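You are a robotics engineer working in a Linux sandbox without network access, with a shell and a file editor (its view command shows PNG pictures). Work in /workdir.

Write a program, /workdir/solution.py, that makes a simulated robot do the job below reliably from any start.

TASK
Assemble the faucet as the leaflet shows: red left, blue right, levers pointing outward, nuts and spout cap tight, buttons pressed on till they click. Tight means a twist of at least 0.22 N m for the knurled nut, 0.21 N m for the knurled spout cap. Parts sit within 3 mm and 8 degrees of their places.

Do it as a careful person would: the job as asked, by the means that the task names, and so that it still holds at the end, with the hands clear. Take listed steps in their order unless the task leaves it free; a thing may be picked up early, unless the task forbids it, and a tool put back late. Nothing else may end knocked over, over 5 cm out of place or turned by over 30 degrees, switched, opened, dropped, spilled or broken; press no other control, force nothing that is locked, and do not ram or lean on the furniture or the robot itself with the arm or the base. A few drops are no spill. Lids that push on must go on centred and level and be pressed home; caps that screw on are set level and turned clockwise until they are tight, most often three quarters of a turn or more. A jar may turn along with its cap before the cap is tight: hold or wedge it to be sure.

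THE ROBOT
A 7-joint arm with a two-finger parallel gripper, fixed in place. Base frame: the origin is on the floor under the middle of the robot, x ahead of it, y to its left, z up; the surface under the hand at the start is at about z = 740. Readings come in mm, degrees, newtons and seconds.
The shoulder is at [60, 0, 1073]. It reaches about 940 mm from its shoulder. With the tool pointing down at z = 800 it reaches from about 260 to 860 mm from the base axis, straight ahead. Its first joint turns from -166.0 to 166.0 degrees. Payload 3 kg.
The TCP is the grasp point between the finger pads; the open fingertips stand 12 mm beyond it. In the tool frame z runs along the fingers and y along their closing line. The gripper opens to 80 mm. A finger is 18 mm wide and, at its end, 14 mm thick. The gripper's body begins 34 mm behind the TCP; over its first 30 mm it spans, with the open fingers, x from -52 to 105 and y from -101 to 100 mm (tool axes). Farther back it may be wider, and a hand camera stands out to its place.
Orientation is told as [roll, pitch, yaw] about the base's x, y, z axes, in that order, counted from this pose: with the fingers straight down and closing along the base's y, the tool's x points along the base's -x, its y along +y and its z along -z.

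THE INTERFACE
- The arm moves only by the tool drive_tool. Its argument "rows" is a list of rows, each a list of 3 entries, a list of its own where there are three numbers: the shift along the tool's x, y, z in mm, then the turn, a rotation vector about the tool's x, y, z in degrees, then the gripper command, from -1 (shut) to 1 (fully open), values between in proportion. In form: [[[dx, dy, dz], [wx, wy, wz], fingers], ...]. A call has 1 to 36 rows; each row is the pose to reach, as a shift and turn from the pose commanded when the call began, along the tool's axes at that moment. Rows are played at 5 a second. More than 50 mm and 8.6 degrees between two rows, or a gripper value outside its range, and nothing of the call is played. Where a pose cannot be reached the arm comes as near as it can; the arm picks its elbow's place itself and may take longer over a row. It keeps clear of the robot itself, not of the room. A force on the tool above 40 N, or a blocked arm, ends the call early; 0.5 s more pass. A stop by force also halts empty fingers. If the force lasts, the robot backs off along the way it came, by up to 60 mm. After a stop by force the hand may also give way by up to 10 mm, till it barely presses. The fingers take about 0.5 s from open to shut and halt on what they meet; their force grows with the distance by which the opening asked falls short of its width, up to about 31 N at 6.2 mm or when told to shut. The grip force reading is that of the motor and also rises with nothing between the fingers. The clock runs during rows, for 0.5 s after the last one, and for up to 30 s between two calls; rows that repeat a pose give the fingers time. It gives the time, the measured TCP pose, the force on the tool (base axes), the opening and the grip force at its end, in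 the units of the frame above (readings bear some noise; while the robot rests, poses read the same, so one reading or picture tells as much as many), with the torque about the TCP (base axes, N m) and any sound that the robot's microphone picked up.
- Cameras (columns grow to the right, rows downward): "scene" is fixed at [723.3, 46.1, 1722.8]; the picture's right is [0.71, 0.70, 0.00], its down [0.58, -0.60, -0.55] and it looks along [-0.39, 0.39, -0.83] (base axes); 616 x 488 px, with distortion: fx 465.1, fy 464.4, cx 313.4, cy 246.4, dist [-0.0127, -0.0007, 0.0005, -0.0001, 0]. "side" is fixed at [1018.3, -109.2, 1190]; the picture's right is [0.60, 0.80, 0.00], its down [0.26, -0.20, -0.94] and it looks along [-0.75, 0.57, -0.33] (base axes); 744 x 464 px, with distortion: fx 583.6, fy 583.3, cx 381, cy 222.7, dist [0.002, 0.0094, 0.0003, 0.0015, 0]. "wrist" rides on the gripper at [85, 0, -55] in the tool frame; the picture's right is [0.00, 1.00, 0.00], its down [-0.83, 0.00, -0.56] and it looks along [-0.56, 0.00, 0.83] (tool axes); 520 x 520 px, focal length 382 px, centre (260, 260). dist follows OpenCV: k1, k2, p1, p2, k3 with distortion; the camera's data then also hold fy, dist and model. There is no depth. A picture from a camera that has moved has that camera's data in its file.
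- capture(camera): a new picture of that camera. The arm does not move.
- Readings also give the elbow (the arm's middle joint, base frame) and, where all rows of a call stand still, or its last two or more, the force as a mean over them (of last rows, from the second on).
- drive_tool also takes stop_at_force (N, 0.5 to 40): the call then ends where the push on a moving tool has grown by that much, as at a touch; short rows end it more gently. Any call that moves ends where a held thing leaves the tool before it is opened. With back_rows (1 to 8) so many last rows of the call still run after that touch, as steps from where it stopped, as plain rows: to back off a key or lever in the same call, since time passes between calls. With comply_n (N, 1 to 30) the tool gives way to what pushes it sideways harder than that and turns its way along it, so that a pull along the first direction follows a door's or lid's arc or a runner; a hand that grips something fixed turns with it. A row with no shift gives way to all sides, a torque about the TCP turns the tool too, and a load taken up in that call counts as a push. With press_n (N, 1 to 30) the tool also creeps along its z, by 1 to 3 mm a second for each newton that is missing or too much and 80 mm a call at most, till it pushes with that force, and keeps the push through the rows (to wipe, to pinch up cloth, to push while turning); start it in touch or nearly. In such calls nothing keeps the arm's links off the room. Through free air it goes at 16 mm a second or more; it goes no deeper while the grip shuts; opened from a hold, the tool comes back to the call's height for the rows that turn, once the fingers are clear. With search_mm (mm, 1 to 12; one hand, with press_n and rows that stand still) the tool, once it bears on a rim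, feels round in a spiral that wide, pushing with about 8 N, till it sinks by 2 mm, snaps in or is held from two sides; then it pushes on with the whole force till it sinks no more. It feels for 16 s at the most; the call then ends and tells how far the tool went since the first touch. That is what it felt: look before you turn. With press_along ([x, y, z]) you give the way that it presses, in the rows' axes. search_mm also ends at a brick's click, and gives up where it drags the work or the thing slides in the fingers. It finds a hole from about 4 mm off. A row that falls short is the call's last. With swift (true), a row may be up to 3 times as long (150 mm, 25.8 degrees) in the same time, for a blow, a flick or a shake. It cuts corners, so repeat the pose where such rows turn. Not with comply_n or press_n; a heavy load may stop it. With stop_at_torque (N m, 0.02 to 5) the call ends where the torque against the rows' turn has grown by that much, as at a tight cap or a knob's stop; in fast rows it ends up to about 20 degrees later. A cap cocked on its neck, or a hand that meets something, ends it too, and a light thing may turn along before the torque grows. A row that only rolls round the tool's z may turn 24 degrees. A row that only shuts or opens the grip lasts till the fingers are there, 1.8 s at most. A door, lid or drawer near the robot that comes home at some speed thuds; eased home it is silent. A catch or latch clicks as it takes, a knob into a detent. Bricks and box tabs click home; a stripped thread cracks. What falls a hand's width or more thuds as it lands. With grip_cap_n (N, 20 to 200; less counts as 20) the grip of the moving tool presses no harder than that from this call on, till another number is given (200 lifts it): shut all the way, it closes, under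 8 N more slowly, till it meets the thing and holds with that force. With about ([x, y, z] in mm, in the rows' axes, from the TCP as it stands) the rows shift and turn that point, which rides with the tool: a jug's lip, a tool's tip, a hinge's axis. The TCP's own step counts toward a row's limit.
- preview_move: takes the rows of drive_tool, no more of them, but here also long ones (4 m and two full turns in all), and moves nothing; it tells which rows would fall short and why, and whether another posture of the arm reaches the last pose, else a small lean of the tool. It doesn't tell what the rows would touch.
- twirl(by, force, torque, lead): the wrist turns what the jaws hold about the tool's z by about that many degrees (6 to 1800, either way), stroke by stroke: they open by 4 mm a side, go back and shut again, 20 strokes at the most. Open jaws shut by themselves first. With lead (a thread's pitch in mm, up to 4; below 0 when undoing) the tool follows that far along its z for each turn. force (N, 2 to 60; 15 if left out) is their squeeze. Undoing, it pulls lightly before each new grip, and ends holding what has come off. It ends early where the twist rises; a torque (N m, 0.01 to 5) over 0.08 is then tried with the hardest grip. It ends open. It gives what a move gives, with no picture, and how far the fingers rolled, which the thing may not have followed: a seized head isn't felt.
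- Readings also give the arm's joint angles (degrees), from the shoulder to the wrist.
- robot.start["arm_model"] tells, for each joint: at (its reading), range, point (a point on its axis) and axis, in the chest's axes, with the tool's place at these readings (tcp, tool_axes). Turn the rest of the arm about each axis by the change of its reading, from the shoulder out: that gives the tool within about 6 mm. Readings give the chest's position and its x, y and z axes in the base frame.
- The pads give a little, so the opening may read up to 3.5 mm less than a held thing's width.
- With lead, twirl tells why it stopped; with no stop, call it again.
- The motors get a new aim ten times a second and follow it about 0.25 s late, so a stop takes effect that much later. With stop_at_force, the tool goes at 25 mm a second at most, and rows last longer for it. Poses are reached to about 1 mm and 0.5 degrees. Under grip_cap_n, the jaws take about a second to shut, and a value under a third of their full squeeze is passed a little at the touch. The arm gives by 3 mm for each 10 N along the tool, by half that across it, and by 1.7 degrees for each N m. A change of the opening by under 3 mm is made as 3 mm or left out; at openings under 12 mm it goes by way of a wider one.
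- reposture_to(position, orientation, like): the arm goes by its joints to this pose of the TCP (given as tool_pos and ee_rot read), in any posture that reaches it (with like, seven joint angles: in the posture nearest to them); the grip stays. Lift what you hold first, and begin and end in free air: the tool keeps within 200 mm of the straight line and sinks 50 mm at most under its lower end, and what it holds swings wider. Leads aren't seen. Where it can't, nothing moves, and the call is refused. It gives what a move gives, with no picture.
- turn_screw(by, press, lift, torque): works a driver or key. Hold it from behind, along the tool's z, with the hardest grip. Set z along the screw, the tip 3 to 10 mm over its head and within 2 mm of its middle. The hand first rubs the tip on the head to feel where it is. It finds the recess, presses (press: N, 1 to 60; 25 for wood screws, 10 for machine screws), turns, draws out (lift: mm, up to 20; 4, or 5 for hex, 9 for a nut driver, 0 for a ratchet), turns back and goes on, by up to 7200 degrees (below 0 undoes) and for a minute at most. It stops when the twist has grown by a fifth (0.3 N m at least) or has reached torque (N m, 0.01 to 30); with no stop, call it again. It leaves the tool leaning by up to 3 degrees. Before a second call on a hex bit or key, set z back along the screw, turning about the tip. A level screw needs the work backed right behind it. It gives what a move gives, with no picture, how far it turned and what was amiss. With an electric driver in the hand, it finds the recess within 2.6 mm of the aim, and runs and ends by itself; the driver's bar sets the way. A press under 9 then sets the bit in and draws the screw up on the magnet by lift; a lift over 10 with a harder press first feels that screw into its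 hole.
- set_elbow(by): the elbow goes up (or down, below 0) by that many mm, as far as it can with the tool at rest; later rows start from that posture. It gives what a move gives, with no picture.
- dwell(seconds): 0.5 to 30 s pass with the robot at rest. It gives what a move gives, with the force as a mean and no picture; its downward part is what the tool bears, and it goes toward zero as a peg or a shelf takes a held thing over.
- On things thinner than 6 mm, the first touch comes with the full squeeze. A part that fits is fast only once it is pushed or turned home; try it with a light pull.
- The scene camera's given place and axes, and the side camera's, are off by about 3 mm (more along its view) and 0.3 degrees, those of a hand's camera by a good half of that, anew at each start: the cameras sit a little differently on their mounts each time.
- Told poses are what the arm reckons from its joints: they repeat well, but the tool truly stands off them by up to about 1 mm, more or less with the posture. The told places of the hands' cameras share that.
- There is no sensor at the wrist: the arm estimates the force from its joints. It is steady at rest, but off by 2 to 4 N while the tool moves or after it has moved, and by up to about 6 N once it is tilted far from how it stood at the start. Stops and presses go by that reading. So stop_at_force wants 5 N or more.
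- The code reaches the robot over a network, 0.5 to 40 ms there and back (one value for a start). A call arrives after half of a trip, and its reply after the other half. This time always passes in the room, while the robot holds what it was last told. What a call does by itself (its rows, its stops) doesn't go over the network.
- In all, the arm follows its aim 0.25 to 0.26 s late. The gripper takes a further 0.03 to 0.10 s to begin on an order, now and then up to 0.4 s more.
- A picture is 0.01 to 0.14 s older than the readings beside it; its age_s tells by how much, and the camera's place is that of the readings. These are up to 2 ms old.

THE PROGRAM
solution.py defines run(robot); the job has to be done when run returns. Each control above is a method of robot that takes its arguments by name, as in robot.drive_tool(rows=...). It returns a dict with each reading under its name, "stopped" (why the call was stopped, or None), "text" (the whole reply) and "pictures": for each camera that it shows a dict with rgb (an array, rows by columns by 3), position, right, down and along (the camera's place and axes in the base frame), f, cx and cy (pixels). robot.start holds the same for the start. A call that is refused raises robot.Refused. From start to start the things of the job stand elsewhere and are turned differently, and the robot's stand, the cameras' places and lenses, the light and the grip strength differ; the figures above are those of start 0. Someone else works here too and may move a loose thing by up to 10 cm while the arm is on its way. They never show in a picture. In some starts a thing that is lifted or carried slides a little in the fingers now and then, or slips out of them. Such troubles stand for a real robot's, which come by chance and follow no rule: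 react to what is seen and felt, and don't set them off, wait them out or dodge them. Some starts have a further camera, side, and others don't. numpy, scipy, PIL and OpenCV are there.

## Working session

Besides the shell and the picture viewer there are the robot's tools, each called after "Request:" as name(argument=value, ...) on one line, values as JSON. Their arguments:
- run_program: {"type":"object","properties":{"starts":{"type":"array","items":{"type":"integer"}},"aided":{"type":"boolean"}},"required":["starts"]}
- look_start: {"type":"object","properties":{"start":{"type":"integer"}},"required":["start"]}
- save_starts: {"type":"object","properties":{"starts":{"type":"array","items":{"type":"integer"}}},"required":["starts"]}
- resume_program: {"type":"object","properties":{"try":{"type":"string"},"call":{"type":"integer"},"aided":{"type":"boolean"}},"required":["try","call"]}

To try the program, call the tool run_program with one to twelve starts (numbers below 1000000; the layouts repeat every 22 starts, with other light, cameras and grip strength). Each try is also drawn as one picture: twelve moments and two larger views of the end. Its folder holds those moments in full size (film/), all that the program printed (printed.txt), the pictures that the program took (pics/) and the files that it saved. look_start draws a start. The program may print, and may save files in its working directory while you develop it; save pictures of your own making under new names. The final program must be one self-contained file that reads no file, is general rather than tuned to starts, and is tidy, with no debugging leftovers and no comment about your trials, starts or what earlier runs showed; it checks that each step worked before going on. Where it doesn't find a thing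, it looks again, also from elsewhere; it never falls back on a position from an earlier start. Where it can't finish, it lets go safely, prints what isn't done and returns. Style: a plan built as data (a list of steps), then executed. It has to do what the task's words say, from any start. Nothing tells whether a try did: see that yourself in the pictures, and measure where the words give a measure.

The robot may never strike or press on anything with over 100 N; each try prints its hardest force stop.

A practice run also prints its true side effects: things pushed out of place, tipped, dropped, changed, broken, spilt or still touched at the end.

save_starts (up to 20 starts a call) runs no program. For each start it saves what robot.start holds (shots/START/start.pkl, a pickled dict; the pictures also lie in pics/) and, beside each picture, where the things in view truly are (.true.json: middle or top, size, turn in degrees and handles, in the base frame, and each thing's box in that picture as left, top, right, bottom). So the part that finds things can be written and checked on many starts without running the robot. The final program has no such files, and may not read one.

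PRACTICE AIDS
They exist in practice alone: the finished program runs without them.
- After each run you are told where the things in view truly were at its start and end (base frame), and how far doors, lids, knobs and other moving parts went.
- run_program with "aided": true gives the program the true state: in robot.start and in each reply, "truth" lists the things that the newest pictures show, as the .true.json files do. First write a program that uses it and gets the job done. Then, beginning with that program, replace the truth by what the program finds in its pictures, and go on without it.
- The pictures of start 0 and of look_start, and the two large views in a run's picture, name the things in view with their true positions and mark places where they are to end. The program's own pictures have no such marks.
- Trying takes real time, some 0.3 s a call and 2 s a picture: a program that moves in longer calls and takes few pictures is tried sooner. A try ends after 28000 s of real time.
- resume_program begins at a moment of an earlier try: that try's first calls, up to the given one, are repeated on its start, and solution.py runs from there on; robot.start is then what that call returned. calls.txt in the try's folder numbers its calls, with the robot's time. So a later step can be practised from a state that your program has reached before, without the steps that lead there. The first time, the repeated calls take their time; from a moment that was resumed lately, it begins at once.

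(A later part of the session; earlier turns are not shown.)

```bash
cd /workdir; cat src/a_base.py src/b_hand.py src/c_view.py
```

```text
"""Assembles the vanity faucet in the order of its leaflet.

Lengths are in mm, angles in degrees. A pose is a 4 x 4 matrix in the base frame. The deck's frame
has its origin at the foot of the middle shank, x towards the blue valve, y towards the leaflet. A
part's frame has its origin in the middle of its underside, z along its bore, and x along its lever,
keys or tube.
"""
from collections import namedtuple
from functools import cached_property, lru_cache

import cv2
import numpy as np
from scipy.ndimage import maximum_filter1d
from scipy.spatial import ConvexHull
from scipy.spatial.transform import Rotation

UP = np.array([0.0, 0.0, 1.0])
TABLE_Z = 740.0
DECK_HEIGHT = 72.0
VALVE_X = 102.0


class Trouble(Exception):
    """One attempt at a step went wrong."""


# ------------------------------------------------------------------------------------ geometry

def unit(v):
    v = np.asarray(v, float)
    return v / (np.linalg.norm(v, axis=-1, keepdims=True) + 1e-12)


def ramp(value, low, high):
    return np.clip((value - low) / (high - low), 0, 1)


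def wrap(angle, middle=0.0):
    return (angle - middle + 180.0) % 360.0 - 180.0 + middle


def bearing(v):
    return np.degrees(np.arctan2(v[1], v[0]))


def towards(angle):
    return np.array([np.cos(np.radians(angle)), np.sin(np.radians(angle)), 0.0])


def frame(origin=(0, 0, 0), yaw=0.0, pitch=0.0, roll=0.0):
    pose = np.eye(4)
    pose[:3, :3] = Rotation.from_euler("ZYX", [yaw, pitch, roll], degrees=True).as_matrix()
    pose[:3, 3] = origin
    return pose


FINGERS_DOWN = np.diag([-1.0, 1.0, -1.0, 1.0])


def tool_frame(origin, yaw, pitch=0.0, roll=0.0):
    """With a pitch above zero the hand leans towards its yaw and the camera rises over the TCP."""
    return frame(origin, yaw, pitch, roll) @ FINGERS_DOWN


def tool_angles(pose):
    return Rotation.from_matrix((pose @ FINGERS_DOWN)[:3, :3]).as_euler("ZYX", degrees=True)


def inverse(pose):
    result = np.eye(4)
    result[:3, :3] = pose[:3, :3].T
    result[:3, 3] = -pose[:3, :3].T @ pose[:3, 3]
    return result


def carry(pose, points):
    return np.asarray(points, float) @ pose[:3, :3].T + pose[:3, 3]


def shifted(pose, shift):
    result = pose.copy()
    result[:3, 3] += shift
    return result


def turned(pose, rotvec, about):
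    motion = np.eye(4)
    motion[:3, :3] = Rotation.from_rotvec(rotvec, degrees=True).as_matrix()
    motion[:3, 3] = about - motion[:3, :3] @ about
    return motion @ pose


def nudged(pose, twist):
    motion = np.eye(4)
    motion[:3, :3] = Rotation.from_rotvec(twist[3:], degrees=True).as_matrix()
    motion[:3, 3] = twist[:3]
    return pose @ motion


def difference(start, end):
    """Shift and rotation vector from one pose to another, in the axes of the first."""
    step = inverse(start) @ end
    return step[:3, 3], Rotation.from_matrix(step[:3, :3]).as_rotvec(degrees=True)


def tilt_of(pose):
    return np.degrees(np.arccos(np.clip(pose[2, 2], -1, 1)))


def lattice(*axes):
    return np.stack(np.meshgrid(*axes, indexing="ij"), -1).reshape(-1, len(axes)).astype(float)


def span(half, step):
    count = int(half // step)
    return np.arange(-count, count + 1) * float(step)
# ------------------------------------------------------------------------------- hand and arm

CAMERA_MOUNT = np.array([[0.0, -0.82708, -0.56208, 85.0],
                         [1.0, 0.0, 0.0, 0.0],
                         [0.0, -0.56208, 0.82708, -55.0],
                         [0.0, 0.0, 0.0, 1.0]])
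CAMERA_SLANT = 34.2
FINGER_TIP = 12.0
PALM = 34.5
BODY_BOXES = [((-21, 21), (-96, 96), (-42, -PALM)), ((-27, 27), (-102, 102), (-62, -42)),
              ((-33, 33), (-104, 104), (-104, -62)), ((-53, -30), (-19, 19), (-86, -43)),
              ((72, 115), (-17, 17), (-90, -48)), ((30, 80), (-8, 8), (-104, -68)),
              ((-52, 52), (-52, 52), (-240, -104))]


def finger_boxes(opening):
    """Each box is its ranges along the tool's x, y and z."""
    half = opening / 2
    boxes = [((-9, 9), (half, half + 14.5), (-7, FINGER_TIP)),
             ((-10, 10), (half + 7, half + 21), (-17, -7)),
             ((-11, 11), (half + 10, half + 27), (-PALM, -17))]
    return boxes + [(x, (-y[1], -y[0]), z) for x, y, z in boxes]


def box_skin(boxes, step):
    skins = []
    for box in boxes:
        points = lattice(*[np.linspace(a, b, int(np.ceil((b - a) / step)) + 1) for a, b in box])
        low, high = np.array(box, float).T
        skins.append(points[((points == low) | (points == high)).any(1)])
    return np.vstack(skins)


BODY_SKIN = np.vstack([box_skin(BODY_BOXES[:1], 7), box_skin(BODY_BOXES[1:-1], 11),
                       box_skin(BODY_BOXES[-1:], 26)])
LINK_SKIN = 55 * np.vstack([-UP, *[np.cos(dip) * towards(angle) - np.sin(dip) * UP
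                                   for dip in (0, np.pi / 4) for angle in range(0, 360, 45)]])
UPPER_ARM, FOREARM, FOREARM_KINK, WRIST_OFFSET, HAND_LENGTH = 326.6, 392.8, 12.1, 88.0, 207.0

MAST = np.array([-160.0, 170.0])
FELL_SHORT = "it fell short of its aim"

Posture = namedtuple("Posture", "wrist forearm hinge stretch roll bend twist")


@lru_cache(maxsize=None)
def finger_skin(opening, step=5.0):
    return box_skin(finger_boxes(opening), step)


def riding(poses, points):
    return points @ poses[:, :3, :3].transpose(0, 2, 1) + poses[:, None, :3, 3]


def posture_for(shoulder, poses):
    """How the arm stands, with its elbow up, at each of the poses."""
    def dot(a, b):
        return (a * b).sum(-1)

    def square_to(v, axis):
        return unit(v - dot(v, axis)[:, None] * axis)

    along = poses[:, :3, 2]
    flange = poses[:, :3, 3] - HAND_LENGTH * along
    offset = square_to(unit((flange - shoulder) * [1, 1, 0]) + 0.3 * UP, along)
    for _ in range(6):
        wrist = flange - WRIST_OFFSET * offset
        stretch, line = np.linalg.norm(wrist - shoulder, axis=1), unit(wrist - shoulder)
        cosine = (stretch ** 2 + FOREARM ** 2 - UPPER_ARM ** 2) / (2 * stretch * FOREARM)
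        dip = np.arccos(np.clip(cosine, -1, 1))[:, None] + np.radians(FOREARM_KINK)
        forearm = np.cos(dip) * line - np.sin(dip) * square_to(UP, line)
        offset = square_to(forearm, along)
    hinge = unit(np.cross(forearm, along))
    roll = np.arccos(np.clip(dot(hinge, unit(np.cross(UP, line))), -1, 1))
    bend = np.arccos(np.clip(dot(forearm, along), -1, 1))
    twist = np.arctan2(dot(offset, poses[:, :3, 1]), -dot(offset, poses[:, :3, 0]))
    return Posture(wrist, forearm, hinge, stretch, np.degrees(roll), np.degrees(bend),
                   wrap(np.degrees(twist), -45))


def line_between(start, end, step, turn=7.5):
    shift, rotvec = difference(start, end)
    count = max(1, int(np.ceil(np.linalg.norm(shift) / step)), int(np.ceil(np.linalg.norm(rotvec) / turn)))
    return [nudged(start, np.append(shift, rotvec) * k / count) for k in range(1, count + 1)]


class Arm:
    """The robot's controls, in poses of the base frame."""

    def __init__(self, robot):
        self.robot, self.reading = robot, robot.start
        self.shoulder = np.add(robot.start["chest position"], robot.start["arm_model"]["point"][1])
        self.mount, self.heard = CAMERA_MOUNT, ""
        self.fingers = min(self.opening / 40 - 1, 1.0)

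    @property
    def pose(self):
        roll, pitch, yaw = self.reading["ee_rot"]
        return tool_frame(self.reading["tool_pos"], yaw, pitch, roll)

    @property
    def opening(self):
        return self.reading["opening"]

    def strain(self, poses):
        """0 where the arm is at ease, 1 or more at the end of its reach or of a joint's range."""
        arm = posture_for(self.shoulder, poses)
        return (np.maximum((arm.stretch - 620) / 94, 0) ** 4 + np.maximum(arm.stretch - 714, 0) / 5
                + np.maximum((330 - arm.stretch) / 90, 0) ** 2
                + np.maximum((40 - arm.bend) / 28, 0) ** 2 + np.maximum((arm.roll - 50) / 60, 0) ** 2
                + np.maximum((abs(arm.twist + 45) - 115) / 42, 0) ** 2
                + np.maximum((290 - np.linalg.norm(arm.wrist[:, :2] - MAST, axis=1)) / 110, 0) ** 2)

    def link_points(self, poses):
        """Points on the undersides of balls that cover the wrist and the forearm."""
        arm = posture_for(self.shoulder, poses)
        return np.concatenate([(arm.wrist + side * arm.hinge - back * arm.forearm)[:, None] + LINK_SKIN
                               for back, sides in ((0, 80), (60, 70), (120, 45), (180, 20), (240, 10))
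                               for side in (-sides, 0, sides)], 1)

    def rows(self, path):
        here = self.pose
        return [[*(part.tolist() for part in difference(here, pose)), self.fingers] for pose in path]

    def drive(self, path, **options):
        self.reading = self.robot.drive_tool(rows=self.rows(path), **options)
        self.heard += str(self.reading.get("heard") or "")
        return self.reading["stopped"]

    def can_follow(self, path):
        picked = np.unique(np.linspace(0, len(path) - 1, 36).round().astype(int))
        try:
            return "would fall short" not in self.robot.preview_move(rows=self.rows([path[k] for k in picked]))
        except self.robot.Refused:
            return False

    def follow(self, waypoints, step=45.0, turn=7.5, **options):
        """Goes through the waypoints. Tells why it was stopped, or None."""
        path = [self.pose]
        for waypoint in waypoints:
            path += line_between(path[-1], waypoint, step, turn)
        for first in range(1, len(path), 22):
            shift, rotvec = difference(self.pose, path[first - 1])
            if np.linalg.norm(shift) > 4.5 or np.linalg.norm(rotvec) > 1.0 + 7.5 - turn:
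                return FELL_SHORT
            if self.drive(path[first:first + 22], **options):
                return self.reading["stopped"]
        shift, rotvec = difference(self.pose, path[-1])
        return FELL_SHORT if np.linalg.norm(shift) > 5 or np.linalg.norm(rotvec) > 2.5 else None

    def settle(self, pose, within=0.5):
        for _ in range(4):
            shift, rotvec = difference(self.pose, pose)
            if np.linalg.norm(shift) < within and np.linalg.norm(rotvec) < 0.6:
                return
            self.follow([pose, pose])

    def reposture(self, pose, like):
        yaw, pitch, roll = tool_angles(pose)
        try:
            self.reading = self.robot.reposture_to(position=pose[:3, 3].tolist(), orientation=[roll, pitch, yaw],
                                                   like=like)
        except self.robot.Refused:
            return FELL_SHORT
        return self.reading["stopped"]

    def open(self, opening):
        self.fingers = float(np.clip(opening / 40 - 1, -1, 1))
        self.drive([self.pose] * 3)

    def photograph(self):
        self.reading = self.robot.dwell(seconds=0.5)
        picture = self.robot.capture(camera="wrist")["pictures"]["wrist"]
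        return View(picture, self.pose, self.mount, self.opening)

    def fixed_view(self):
        return View(self.robot.capture(camera="scene")["pictures"]["scene"])

    def push(self, force, path=None, **options):
        """Presses straight down."""
        return self.drive(path or [self.pose] * 8, press_n=force, press_along=(-self.pose[2, :3]).tolist(), **options)

    def twirl(self, **options):
        self.reading = self.robot.twirl(**options)
        self.fingers = min(self.opening / 40 - 1, 1.0)
        return self.reading["stopped"]
# ------------------------------------------------------------------------------------ pictures

def sample(image, uv):
    """Bilinear look-up at pixel positions of any shape."""
    flat = uv.reshape(-1, 2).astype(np.float32)
    flat = np.vstack([flat, np.zeros((-len(flat) % 1024, 2), np.float32)]).reshape(-1, 1024, 2)
    values = cv2.remap(image, flat, None, cv2.INTER_LINEAR).reshape((-1,) + image.shape[2:])
    return values[:uv.size // 2].reshape(uv.shape[:-1] + image.shape[2:])


def edge_field(image, softness=0.035):
    """Direction of the edge at each pixel as a doubled-angle vector, of length 1 at a clear edge."""
    gx = cv2.Sobel(image, cv2.CV_32F, 1, 0, scale=1 / 8)
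    gy = cv2.Sobel(image, cv2.CV_32F, 0, 1, scale=1 / 8)
    xx, yy, xy = (gx * gx).mean(-1), (gy * gy).mean(-1), (gx * gy).mean(-1)
    return np.dstack([xx - yy, 2 * xy]) / (xx + yy + softness ** 2)[..., None]


class View:
    """A picture and the place it was taken from."""

    def __init__(self, picture, tool=None, mount=None, opening=80.0):
        self.picture, self.rgb = picture, np.asarray(picture["rgb"], np.uint8)
        self.focal = np.array([picture["f"], picture.get("fy", picture["f"])])
        self.centre = np.array([picture["cx"], picture["cy"]])
        self.tool, self.opening, self.covers = tool, opening, []
        if tool is None:
            self.pose = np.eye(4)
            self.pose[:3] = np.array([picture[k] for k in ("right", "down", "along", "position")]).T
        else:
            self.pose = tool @ mount

    @property
    def eye(self):
        return self.pose[:3, 3]

    def without(self, covers):
        """The same view, blind wherever one of these convex sets of points shows."""
        view = View(self.picture, self.tool, self.tool is not None and inverse(self.tool) @ self.pose, self.opening)
        view.covers = list(covers)
        return view

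    def project(self, points):
        local = (points - self.eye) @ self.pose[:3, :3]
        return self.centre + self.focal * local[..., :2] / np.maximum(local[..., 2:], 1.0)

    def on_plane(self, uv, z):
        flat = (np.asarray(uv, float) - self.centre) / self.focal
        ray = np.concatenate([flat, np.ones(flat.shape[:-1] + (1,))], -1) @ self.pose[:3, :3].T
        return self.eye + ray * (z - self.eye[2]) / np.minimum(ray[..., 2:], -1e-3)

    def pixel_size(self, point):
        return max((point - self.eye) @ self.pose[:3, 2], 1.0) / self.focal[0]

    def shows(self, points):
        return sample(self.unhidden, self.project(points)) > 0.99

    @cached_property
    def unhidden(self):
        """1 where the picture shows the room, 0 on the fingers and at its border."""
        mask = np.zeros(self.rgb.shape[:2], np.uint8)
        mask[3:-3, 3:-3] = 1
        fingers = [] if self.tool is None else finger_boxes(self.opening)
        for corners in [carry(self.tool, lattice(*box)) for box in fingers] + self.covers:
            hull = cv2.convexHull(np.clip(self.project(corners), -3e4, 3e4).round().astype(np.int32))
            cv2.fillConvexPoly(mask, hull, 0)
        return cv2.erode(mask, np.ones((5, 5), np.uint8)).astype(np.float32)

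    @cached_property
    def smooth(self):
        return cv2.GaussianBlur(self.rgb.astype(np.float32), (0, 0), 0.7)

    def masked(self, layers):
        """The layers where the room shows, and as a last layer where that is."""
        return np.dstack([layers, np.ones_like(self.unhidden)]) * self.unhidden[..., None]

    @cached_property
    def edges(self):
        return self.masked(edge_field(np.log(self.smooth + 20)))

    @cached_property
    def rough_edges(self):
        return cv2.GaussianBlur(self.edges, (0, 0), 1.0)

    @cached_property
    def busy(self):
        """How much stronger than wood grain the edges near each pixel are."""
        strength = np.linalg.norm(edge_field(np.log(self.smooth + 20), 0.08), axis=-1) * self.unhidden
        return cv2.blur(strength, (21, 21))

    @cached_property
    def colours(self):
        """How much each pixel looks like each material, from 0 to 1."""
        red, green, blue = np.moveaxis(np.log(self.smooth + 8), -1, 0)
        warm, yellow = red - green, green - blue
        maps = {"red": ramp(warm - yellow, 0.35, 0.65) * ramp(warm, 0.5, 0.7),
                "blue": ramp(blue - red, 0.35, 0.65),
                "brass": ramp(yellow - warm, 0.15, 0.35) * ramp(yellow, 0.35, 0.55),
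                "pale": ramp(-abs(red - blue), -0.5, -0.3) * ramp(self.smooth.min(-1), 60, 100)}
        return {name: self.masked(layer) for name, layer in maps.items()}

    def blobs(self, colour, smallest=3):
        """Middles and areas, in pixels, of the patches of one colour."""
        mask = (self.colours[colour][..., 0] > 0.5).astype(np.uint8)
        _, _, stats, middles = cv2.connectedComponentsWithStats(mask)
        keep = stats[1:, cv2.CC_STAT_AREA] >= smallest
        return middles[1:][keep], stats[1:, cv2.CC_STAT_AREA][keep]
```

```bash
cd /workdir; cat src/d_shapes.py src/e_match.py src/e_parts.py
```

```text
# -------------------------------------------------------------------------------------- shapes

def circle(radius, z, x=0.0, y=0.0):
    angles = np.radians(np.arange(0, 361, 10))
    return np.column_stack([x + radius * np.cos(angles), y + radius * np.sin(angles), 0 * angles + z])


def rectangle(x, y, z):
    return lattice(x, y, [z])[[0, 1, 3, 2, 0]]


def square(width, z):
    return rectangle((-width / 2, width / 2), (-width / 2, width / 2), z)


def spread(line, step):
    """Evenly spaced points on a polyline, and its direction at each."""
    legs = np.diff(line, axis=0)
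    marks = np.append(0, np.cumsum(np.linalg.norm(legs, axis=1)))
    count = max(int(marks[-1] / step), 4)
    wanted = (np.arange(count) + 0.5) * marks[-1] / count
    leg = np.searchsorted(marks, wanted) - 1
    directions = unit(legs[leg])
    return line[leg] + (wanted - marks[leg])[:, None] * directions, directions


class Solid:
    """A convex body, given by its corners."""

    def __init__(self, corners, colour=None):
        self.corners, self.colour = np.asarray(corners, float), colour
        self.low, self.high = self.corners.min(0), self.corners.max(0)
        self.middle = (self.low + self.high) / 2
        self.radius = np.linalg.norm(self.corners - self.middle, axis=1).max()

    @cached_property
    def faces(self):
        return np.unique(ConvexHull(self.corners).equations.round(4), axis=0)

    def distance(self, points):
        return (points @ self.faces[:, :3].T + self.faces[:, 3]).max(-1)

    def tops(self, pose, spots):
        """Height of its top over each spot (x, y), and 0 beside it."""
        normals = self.faces[:, :3] @ pose[:3, :3].T
        room = normals @ pose[:3, 3] - self.faces[:, 3] - spots @ normals[:, :2].T
        upper = normals[:, 2] > 1e-3
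        tops = (room[:, upper] / normals[upper, 2]).min(1)
        return np.where((room - tops[:, None] * normals[:, 2] > -0.5).all(1), tops, 0)

    def hides(self, eye, points):
        rays = unit(points - eye)
        hidden = np.linalg.norm(np.cross(rays, self.middle - eye), axis=1) < self.radius
        if hidden.any():
            offsets = self.faces[:, 3] + 0.3
            first = self.faces[:, :3] @ eye + offsets
            last = points[hidden] @ self.faces[:, :3].T + offsets
            crossing = first / (first - last + 1e-9)
            enters = np.where(first > last, crossing, 0).max(1)
            leaves = np.where(first > last, 1, crossing).min(1)
            hidden[hidden] = enters < leaves
        return hidden

    def outline(self, eye):
        ahead = unit(self.middle - eye)
        across = np.linalg.svd(ahead[None])[2][1:]
        rays = self.corners - eye
        flat = 1000 * rays @ across.T / np.maximum(rays @ ahead, 1.0)[:, None]
        order = cv2.convexHull(flat.astype(np.float32), returnPoints=False)[:, 0]
        return self.corners[np.append(order, order[0])]


def lathed(profile, colour=None, at=(0, 0)):
    return Solid(np.vstack([circle(radius, z, *at) for radius, z in profile]), colour)


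def block(x, y, z, colour=None):
    return Solid(lattice(x, y, z), colour)


def pipe(start, end, colour=None):
    """A cone between two balls (x, z, radius) in the part's middle plane."""
    ball = np.vstack([circle(np.cos(a), np.sin(a))[:-1:2] for a in np.radians(span(90, 22.5))])
    ends = [np.array([x, 0, z]) + radius * ball[:, [0, 2, 1]] for x, z, radius in (start, end)]
    return Solid(np.vstack(ends), colour)


Sketch = namedtuple("Sketch", "points tangents weight paints")


class Shape:
    """Convex solids, and lines on their faces that show as edges."""

    def __init__(self, solids, lines=(), outlined=True):
        self.solids, self.lines, self.outlined = list(solids), list(lines), outlined
        self.corners = np.vstack([solid.corners for solid in self.solids])
        self.middle = (self.corners.min(0) + self.corners.max(0)) / 2
        self.radius = np.linalg.norm(self.corners - self.middle, axis=1).max()

    def hides(self, pose, eye, points, but=None):
        eye, points = carry(inverse(pose), eye), carry(inverse(pose), points)
        hidden = np.zeros(len(points), bool)
        if (np.linalg.norm(np.cross(unit(points - eye), self.middle - eye), axis=1) < self.radius).any():
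            for solid in self.solids:
                if solid is not but:
                    hidden |= solid.hides(eye, points)
        return hidden

    def sketch(self, pose, view, step, others=()):
        """The edges and coloured spots that a view should show; others are things in the way."""
        def in_sight(points, but=None):
            hidden = self.hides(pose, view.eye, points, but)
            for other in others:
                hidden |= other.shape.hides(other.pose, view.eye, points)
            return ~hidden

        eye = carry(inverse(pose), view.eye)
        outlines = [spread(solid.outline(eye), step) for solid in self.solids]
        edges = [spread(line, step) for line in self.lines] + (outlines if self.outlined else [])
        points = carry(pose, np.vstack([edge[0] for edge in edges]))
        tangents = np.vstack([edge[1] for edge in edges]) @ pose[:3, :3].T
        own = ~self.hides(pose, view.eye, points)
        seen = in_sight(points)
        paints = []
        for solid, (rim, _) in zip(self.solids, outlines):
            if solid.colour:
                spots = carry(pose, rim[::2] + 0.35 * (solid.middle - rim[::2]))
                paints.append((solid.colour, spots[in_sight(spots, solid)]))
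        return Sketch(points[seen], tangents[seen], 1 / max(own.sum(), 1), paints)


def cartridge_shape(colour):
    keys = [block(x, (-2, 2), (19, 23)) for x in ((-15, -9), (9, 15))]
    return Shape([lathed([(10, 0), (10, 30)], colour), lathed([(6.25, 30), (6.25, 52)], "brass"),
                  block((-4, 4), (-4, 4), (52, 72)), lathed([(3, 72), (3, 80)]), *keys],
                 [circle(10, 30), circle(6.25, 52), square(8, 72), circle(3, 80)])


def button_shape(colour):
    return Shape([lathed([(9.5, 0), (9.5, 9.7), (6.5, 11.2), (2, 12)], colour)])


SPOUT_TUBE = [(14, 22, 10.2), (38, 30, 10.2), (75, 51, 8.8), (91, 52, 8.5), (101, 45.5, 8.5), (108, 33, 8.5)]
LEVER_HUB = lathed([(13.5, 0), (13.5, 16.7), (12.15, 18)])
SPOUT_HUB = lathed([(18.5, 0), (18.5, 44.6), (17.1, 46)])
SHAPES = {
    "ring": Shape([lathed([(27, 0), (27, 7.6), (25.6, 9)])], [circle(25.6, 9), circle(16.33, 9)]),
    "nut": Shape([lathed([(20.3, 0), (20.3, 19), (19.2, 20)], "brass")],
                 [circle(19.2, 20), circle(7, 20)]),
    "bell": Shape([lathed([(24.3, 0), (24.3, 24), (22.5, 32), (18.5, 40), (12.65, 47)])],
                  [circle(12.65, 47), circle(6.86, 47)]),
    "lever": Shape([LEVER_HUB, pipe((14, 11, 3.5), (24, 11, 3.5)), pipe((27, 11, 4.2), (53, 11, 5.5), "pale")],
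                   [circle(12.15, 18), square(8.2, 18)]),
    "red cartridge": cartridge_shape("red"),
    "blue cartridge": cartridge_shape("blue"),
    "red button": button_shape("red"),
    "blue button": button_shape("blue"),
    "cap": Shape([lathed([(15, 0), (15, 13), (12.5, 16.5), (8, 19), (2, 20)])]),
    "rod": Shape([lathed([(2.5, 0), (2.5, 69)]), lathed([(4.5, 69), (7, 74), (7, 83), (4.5, 88)])],
                 [circle(4.5, 88)]),
    "spout": Shape([SPOUT_HUB, lathed([(20.5, 0), (20.5, 4)]), lathed([(7.5, 30.5), (7.5, 40.5)], at=(-35, 0)),
                    *[pipe(a, b) for a, b in zip(SPOUT_TUBE, SPOUT_TUBE[1:])]],
                   [circle(17.1, 46), square(14.5, 46), circle(7.5, 40.5, -35), circle(5, 40.5, -35)]),
}
DECK_X, DECK_Y = (-150.2, 150.2), (-45.3, 58.4)
DECK_TOP = rectangle(DECK_X, DECK_Y, 0)
FITTINGS = [*[lathed([(16, 0), (16, 24.2)], "brass", (x, 0)) for x in (-VALVE_X, VALVE_X)],
            lathed([(16, 0), (16, 6.8)]), block((-7, 7), (-7, 7), (7, 52), "brass"), lathed([(5.9, 52), (5.9, 68)])]
DECK_FROM_AFAR = Shape([block(DECK_X, DECK_Y, (-1, 0), "pale"), *FITTINGS], [DECK_TOP], outlined=False)
DOTS = {"red": (-VALVE_X, -36), "blue": (VALVE_X, -36)}
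DECK = Shape([block(DECK_X, DECK_Y, (-DECK_HEIGHT, 0)), *FITTINGS,
              *[lathed([(6.25, 0), (6.25, 0.1)], colour, at) for colour, at in DOTS.items()]],
             [DECK_TOP, *[circle(6.25, 0.1, *at) for at in DOTS.values()], circle(5.45, 0, 0, 35), circle(5.9, 67.9),
              *[circle(radius, z, x) for radius, z in ((15.37, 25.9), (10.53, 24.4)) for x in (-VALVE_X, VALVE_X)]],
             outlined=False)
TRAY = Shape([block((-50, 141), (-25, 99), (0, 6)), block((-14, 14), (-14, 14), (6, 45)),
              block((-50, 54), (43, 89), (6, 18.5)), block((94, 106), (44, 56), (6, 35))],
             [circle(10.5, 18.5, -25.5, 65), circle(10.5, 18.5, 29.5, 65), circle(3.5, 45)])
LEAFLET = Shape([Solid([(x, y, z) for x in (-209, 209) for y, z in ((0, 0), (135, 272), (270, 0))], "pale")],
                [np.array([[-209, 0, 0], [209, 0, 0], [209, 135, 272], [-209, 135, 272], [-209, 0, 0]], float)],
                outlined=False)
SHAPES.update(deck=DECK, tray=TRAY, leaflet=LEAFLET)


# ------------------------------------------------------------------------------------ matching

def image_normals(view, sketch):
    uv = view.project(sketch.points)
    return uv, unit(view.project(sketch.points + 0.2 * sketch.tangents) - uv)[:, ::-1] * [1, -1]


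def marks_of(shape, pose, views, shifts=np.zeros((1, 3)), others=(), rough=False):
    """How well the views show the shape at each shift from the pose, from 0 to 1."""
    hits, seen = np.zeros((2, len(shifts)))
    painted = {}
    for view in views:
        step = max(shape.radius / 12, 2.0) if rough else max(2 * view.pixel_size(pose[:3, 3]), shape.radius / 50)
        sketch = shape.sketch(pose, view, step, others)
        if len(sketch.points) < 4:
            continue
        across, down = image_normals(view, sketch)[1].T
        expected = np.column_stack([across * across - down * down, 2 * across * down])
        field = sample(view.rough_edges if rough else view.edges, view.project(sketch.points + shifts[:, None]))
        hits += (field[..., :2] * expected).sum((1, 2)) * sketch.weight
        seen += field[..., 2].sum(1) * sketch.weight
        for colour, spots in sketch.paints:
            if len(spots):
                found = sample(view.colours[colour], view.project(spots + shifts[:, None])).sum(1)
                painted[colour] = painted.get(colour, 0) + found
    marks = np.maximum(hits, 0) / np.maximum(seen, np.clip(0.6 * len(views), 0.6, 1.4))
    for found in painted.values():
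        marks *= np.minimum(1.0, 0.15 + 1.7 * (found[:, 0] + 0.3) / (found[:, 1] + 0.6))
    return marks


def sweep(shape, poses, views, shifts, others=(), rough=True):
    """The best mark and pose among the poses, each tried at all shifts."""
    marks = np.array([marks_of(shape, pose, views, shifts, others, rough) for pose in poses])
    best, shift = np.unravel_index(marks.argmax(), marks.shape)
    return marks.max(), shifted(poses[best], shifts[shift])


def by_mark(found):
    return found[0]


def level_shifts(half, step, heights=(0,)):
    return lattice(span(half, step), span(half, step), heights)


def yawed(pose, angles):
    return [turned(pose, angle * UP, pose[:3, 3]) for angle in angles]


def edge_planes(shape, pose, view, reach, others):
    """Model points, and for each the plane through the eye and the edge found near it.

    The normals are scaled so that distances from the planes come out in pixels."""
    sketch = shape.sketch(pose, view, max(2.5 * view.pixel_size(pose[:3, 3]), shape.radius / 80), others)
    if len(sketch.points) < 4:
        return np.zeros((0, 3)), np.zeros((0, 3)), np.zeros(0), np.zeros(0)
    uv, normals = image_normals(view, sketch)
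    offsets = span(reach + 1, 0.5)
    profile = sample(view.smooth, uv[:, None] + offsets[:, None] * normals[:, None])
    slope = np.linalg.norm(profile[:, 2:] - profile[:, :-2], axis=-1) / (profile[:, 1:-1].mean(-1) + 60)
    before, middle, after = slope[:, :-2], slope[:, 1:-1], slope[:, 2:]
    peaks = (middle >= before) & (middle > after)
    merit = peaks * np.minimum(middle, 0.25) * np.exp(-(offsets[2:-2] / reach) ** 2)
    best = np.arange(len(uv)), merit.argmax(1)
    bend = np.minimum(before - 2 * middle + after, -1e-6)
    misses = offsets[2:-2][best[1]] + 0.25 * ((before - after) / bend)[best] * peaks[best]
    weights = np.clip((middle * peaks)[best] / 0.1 - 0.3, 0, 1) * view.shows(sketch.points)
    moved = [view.project(sketch.points + 0.1 * axis) - uv for axis in np.eye(3)]
    gradients = np.column_stack([10 * (shift * normals).sum(1) for shift in moved])
    return sketch.points, gradients, misses, weights


def twist_rows(points, gradients, pose):
    """Change of each miss with a shift and a turn (degrees) in the axes of the pose."""
    turning = np.radians(np.cross(points - pose[:3, 3], gradients))
    return np.hstack([gradients @ pose[:3, :3], turning @ pose[:3, :3]])


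def robust_step(rows, misses, weights, doubt, so_far, reach):
    """One least-squares step that leaves stray edges out and keeps near the first guess."""
    scaled = rows * doubt
    step = np.zeros(len(doubt))
    for _ in range(6):
        trust = weights / (1 + ((misses - scaled @ step) / (0.3 * reach)) ** 2) ** 2
        step = np.linalg.solve(scaled.T @ (trust[:, None] * scaled) + np.eye(len(doubt)),
                               scaled.T @ (trust * misses) - so_far / np.maximum(doubt, 1e-9))
    return step * doubt


def fit(shape, pose, views, doubt, others=(), pivot=None, reaches=(3, 2.5, 2, 1.5, 1.5)):
    """Draws a pose onto the edges. doubt: its spread along and about the axes of the pivot."""
    pivot = pose if pivot is None else pivot
    held = inverse(pivot) @ pose
    so_far = np.zeros(6)
    for reach in reaches if views else ():
        found = [edge_planes(shape, pivot @ held, view, reach, others) for view in views]
        points, gradients, misses, weights = map(np.concatenate, zip(*found))
        step = robust_step(twist_rows(points, gradients, pivot), misses, weights,
                           np.array(doubt, float), so_far, reach)
        pivot, so_far = nudged(pivot, step), so_far + step
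    return pivot @ held


def fit_deck_and_mount(deck, mount, views):
    """The deck's pose and the camera's place on the hand, from views of the deck from all round."""
    doubt = np.array([10, 10, 5, 0.1, 0.1, 3, 3, 3, 3, 0.4, 0.4, 0.4])
    so_far = np.zeros(12)
    for reach in (8, 6, 4, 3, 2, 1.5, 1.5):
        found = []
        for view in views:
            points, gradients, misses, weights = edge_planes(DECK, deck, view, reach, ())
            rows = np.hstack([twist_rows(points, gradients, deck), -twist_rows(points, gradients, view.pose)])
            found.append((rows, misses, weights))
        step = robust_step(*map(np.concatenate, zip(*found)), doubt, so_far, reach)
        deck, mount, so_far = nudged(deck, step[:6]), nudged(mount, step[6:]), so_far + step
        for view in views:
            view.pose = view.tool @ mount
    return deck, mount
# ------------------------------------------------------------------------------- finding things

COUNTS = {"nut": 2, "ring": 3, "bell": 2, "red cartridge": 1, "blue cartridge": 1, "red button": 1,
          "blue button": 1, "spout": 1, "lever": 2, "cap": 1, "tray": 1, "rod": 1}

# A way for a thing to rest: its poses about the spot where its round core is sought, that core,
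# the yaws to try, and the spread of its pose along and about its own axes.
Stance = namedtuple("Stance", "kind poses core yaws doubt")
LEVEL, UPRIGHT, LOOSE = (3, 3, 0.3, 0, 0, 0), (3, 3, 0.3, 0, 0, 6), (3, 3, 3, 4, 4, 4)


def cartridge_stances(colour):
    kind = f"{colour} cartridge"
    standing = Shape(SHAPES[kind].solids[:2], [circle(10, 30), circle(3, 80)])
    body = Shape([lathed([(9, 3), (12, 10), (9, 17)], colour)])
    lying = [frame((-15, 0, 10), pitch=90) @ frame(yaw=90)]
    return [Stance(kind, [frame(), frame(6 * UP)], standing, range(0, 180, 10), (3, 3, 1, 0.5, 0.5, 8)),
            Stance(kind, lying, body, range(0, 360, 6), (3, 0.3, 3, 0.5, 4, 0))]


STANCES = [
    *[Stance(kind, [frame()], SHAPES[kind], [0], LEVEL)
      for kind in ("ring", "nut", "bell", "cap", "red button", "blue button")],
    Stance("lever", [frame()], Shape([LEVER_HUB], [circle(12.15, 18)]), range(0, 360, 4), UPRIGHT),
    *cartridge_stances("red"), *cartridge_stances("blue"),
    Stance("spout", [frame(top * UP, pitch=pitch) @ frame(-46 * UP) for top, pitch in ((50.5, 18.5), (52, 2))],
           Shape([lathed([(18.5, 49), (17.1, 51)])], [circle(16.8, 51), circle(8.2, 51)]), range(0, 360, 4), LOOSE),
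    Stance("tray", [frame((25.5, -65, 0)), frame((-29.5, -65, 0))], Shape([lathed([(10.5, 18.4), (10.5, 18.5)])]),
           range(0, 360, 3), (3, 3, 0, 0, 0, 2)),
    Stance("rod", [frame(6 * UP)], Shape([lathed([(4.5, 75), (7, 80), (7, 89), (4.5, 94)])], [circle(4.5, 94)]),
           [0], (2, 2, 0.5, 1.5, 1.5, 0)),
]
CELL = 36.0
FAINT, CLEAR = 0.3, 0.45


def stances_of(kind):
    return [stance for stance in STANCES if stance.kind == kind]


def views_of(point, views, most=4):
    """The views that show the point, the steepest first."""
    showing = [view for view in views if view.shows(point + lattice([-10, 10], [-10, 10], [0])).sum() >= 3]
    return sorted(showing, key=lambda view: unit(point - view.eye)[2])[:most]


def busy_cells(middles, views):
    """Those of the cells where something stands out from the wood, each with its views."""
    cells = []
    for middle in middles:
        near = views_of(middle, views, 3)
        around = middle + level_shifts(CELL / 2, 9, (10, 45))
        if near and np.median([sample(view.busy, view.project(around)).max() for view in near]) > 0.06:
            cells.append((middle, near))
    return cells


def core_peaks(stance, cells, taken):
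    """The best spot for the stance's core in each cell, best first, away from what is known."""
    peaks, relief = [], Relief(taken, 3)
    for middle, views in cells:
        shifts = level_shifts(CELL / 2, 2.0)
        shifts = shifts[relief.depth(middle + shifts + stance.core.middle) < -3]
        if len(shifts):
            peaks.append(sweep(stance.core, [frame(middle)], views, shifts))
    kept = []
    for mark, pose in sorted(peaks, key=by_mark, reverse=True):
        if mark > 0.1 and all(np.linalg.norm(pose[:3, 3] - other[:3, 3]) > 15 for other in kept):
            kept.append(pose)
    return kept


def settle_stance(stance, spot, views, others):
    """The mark and the thing, if its core is at about this spot."""
    shape = SHAPES[stance.kind]
    views = views_of(spot[:3, 3] + stance.core.middle, views)
    poses = [spot @ frame(yaw=yaw) @ pose for yaw in stance.yaws for pose in stance.poses]
    _, pose = sweep(shape, poses, views[:2] if len(poses) > 50 else views, level_shifts(4.5, 1.5))
    thing = Thing(stance.kind, fit(shape, pose, views, stance.doubt, others), stance)
    return marks_of(shape, thing.pose, views, others=others)[0], thing


def overlap(first, second):
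    def pokes(one, other):
        middles = carry(inverse(other.pose) @ one.pose, [solid.middle for solid in one.shape.solids])
        return any((solid.distance(middles) < 0).any() for solid in other.shape.solids)

    return pokes(first, second) or pokes(second, first)


def search(kind, wanted, cells, views, known):
    """Up to so many things of a kind that the views show in the cells, besides the known ones."""
    taken = [thing for thing in known if "tray" not in (kind, thing.kind) or thing.kind in ("deck", "leaflet")]
    found = []

    def best(least):
        chosen = []
        for mark, thing in sorted(found, key=by_mark, reverse=True):
            if mark >= least and not any(overlap(thing, other) for other in chosen + taken):
                chosen.append(thing)
        return chosen[:wanted]

    for stance in STANCES:
        if stance.kind == kind and len(best(CLEAR)) < wanted:
            for tries, spot in enumerate(core_peaks(stance, cells, taken)[:wanted + 7]):
                found.append(settle_stance(stance, spot, views, known))
                if len(best(CLEAR)) == wanted and (tries > wanted or len(stance.yaws) > 1):
                    break
    return best(FAINT)
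```

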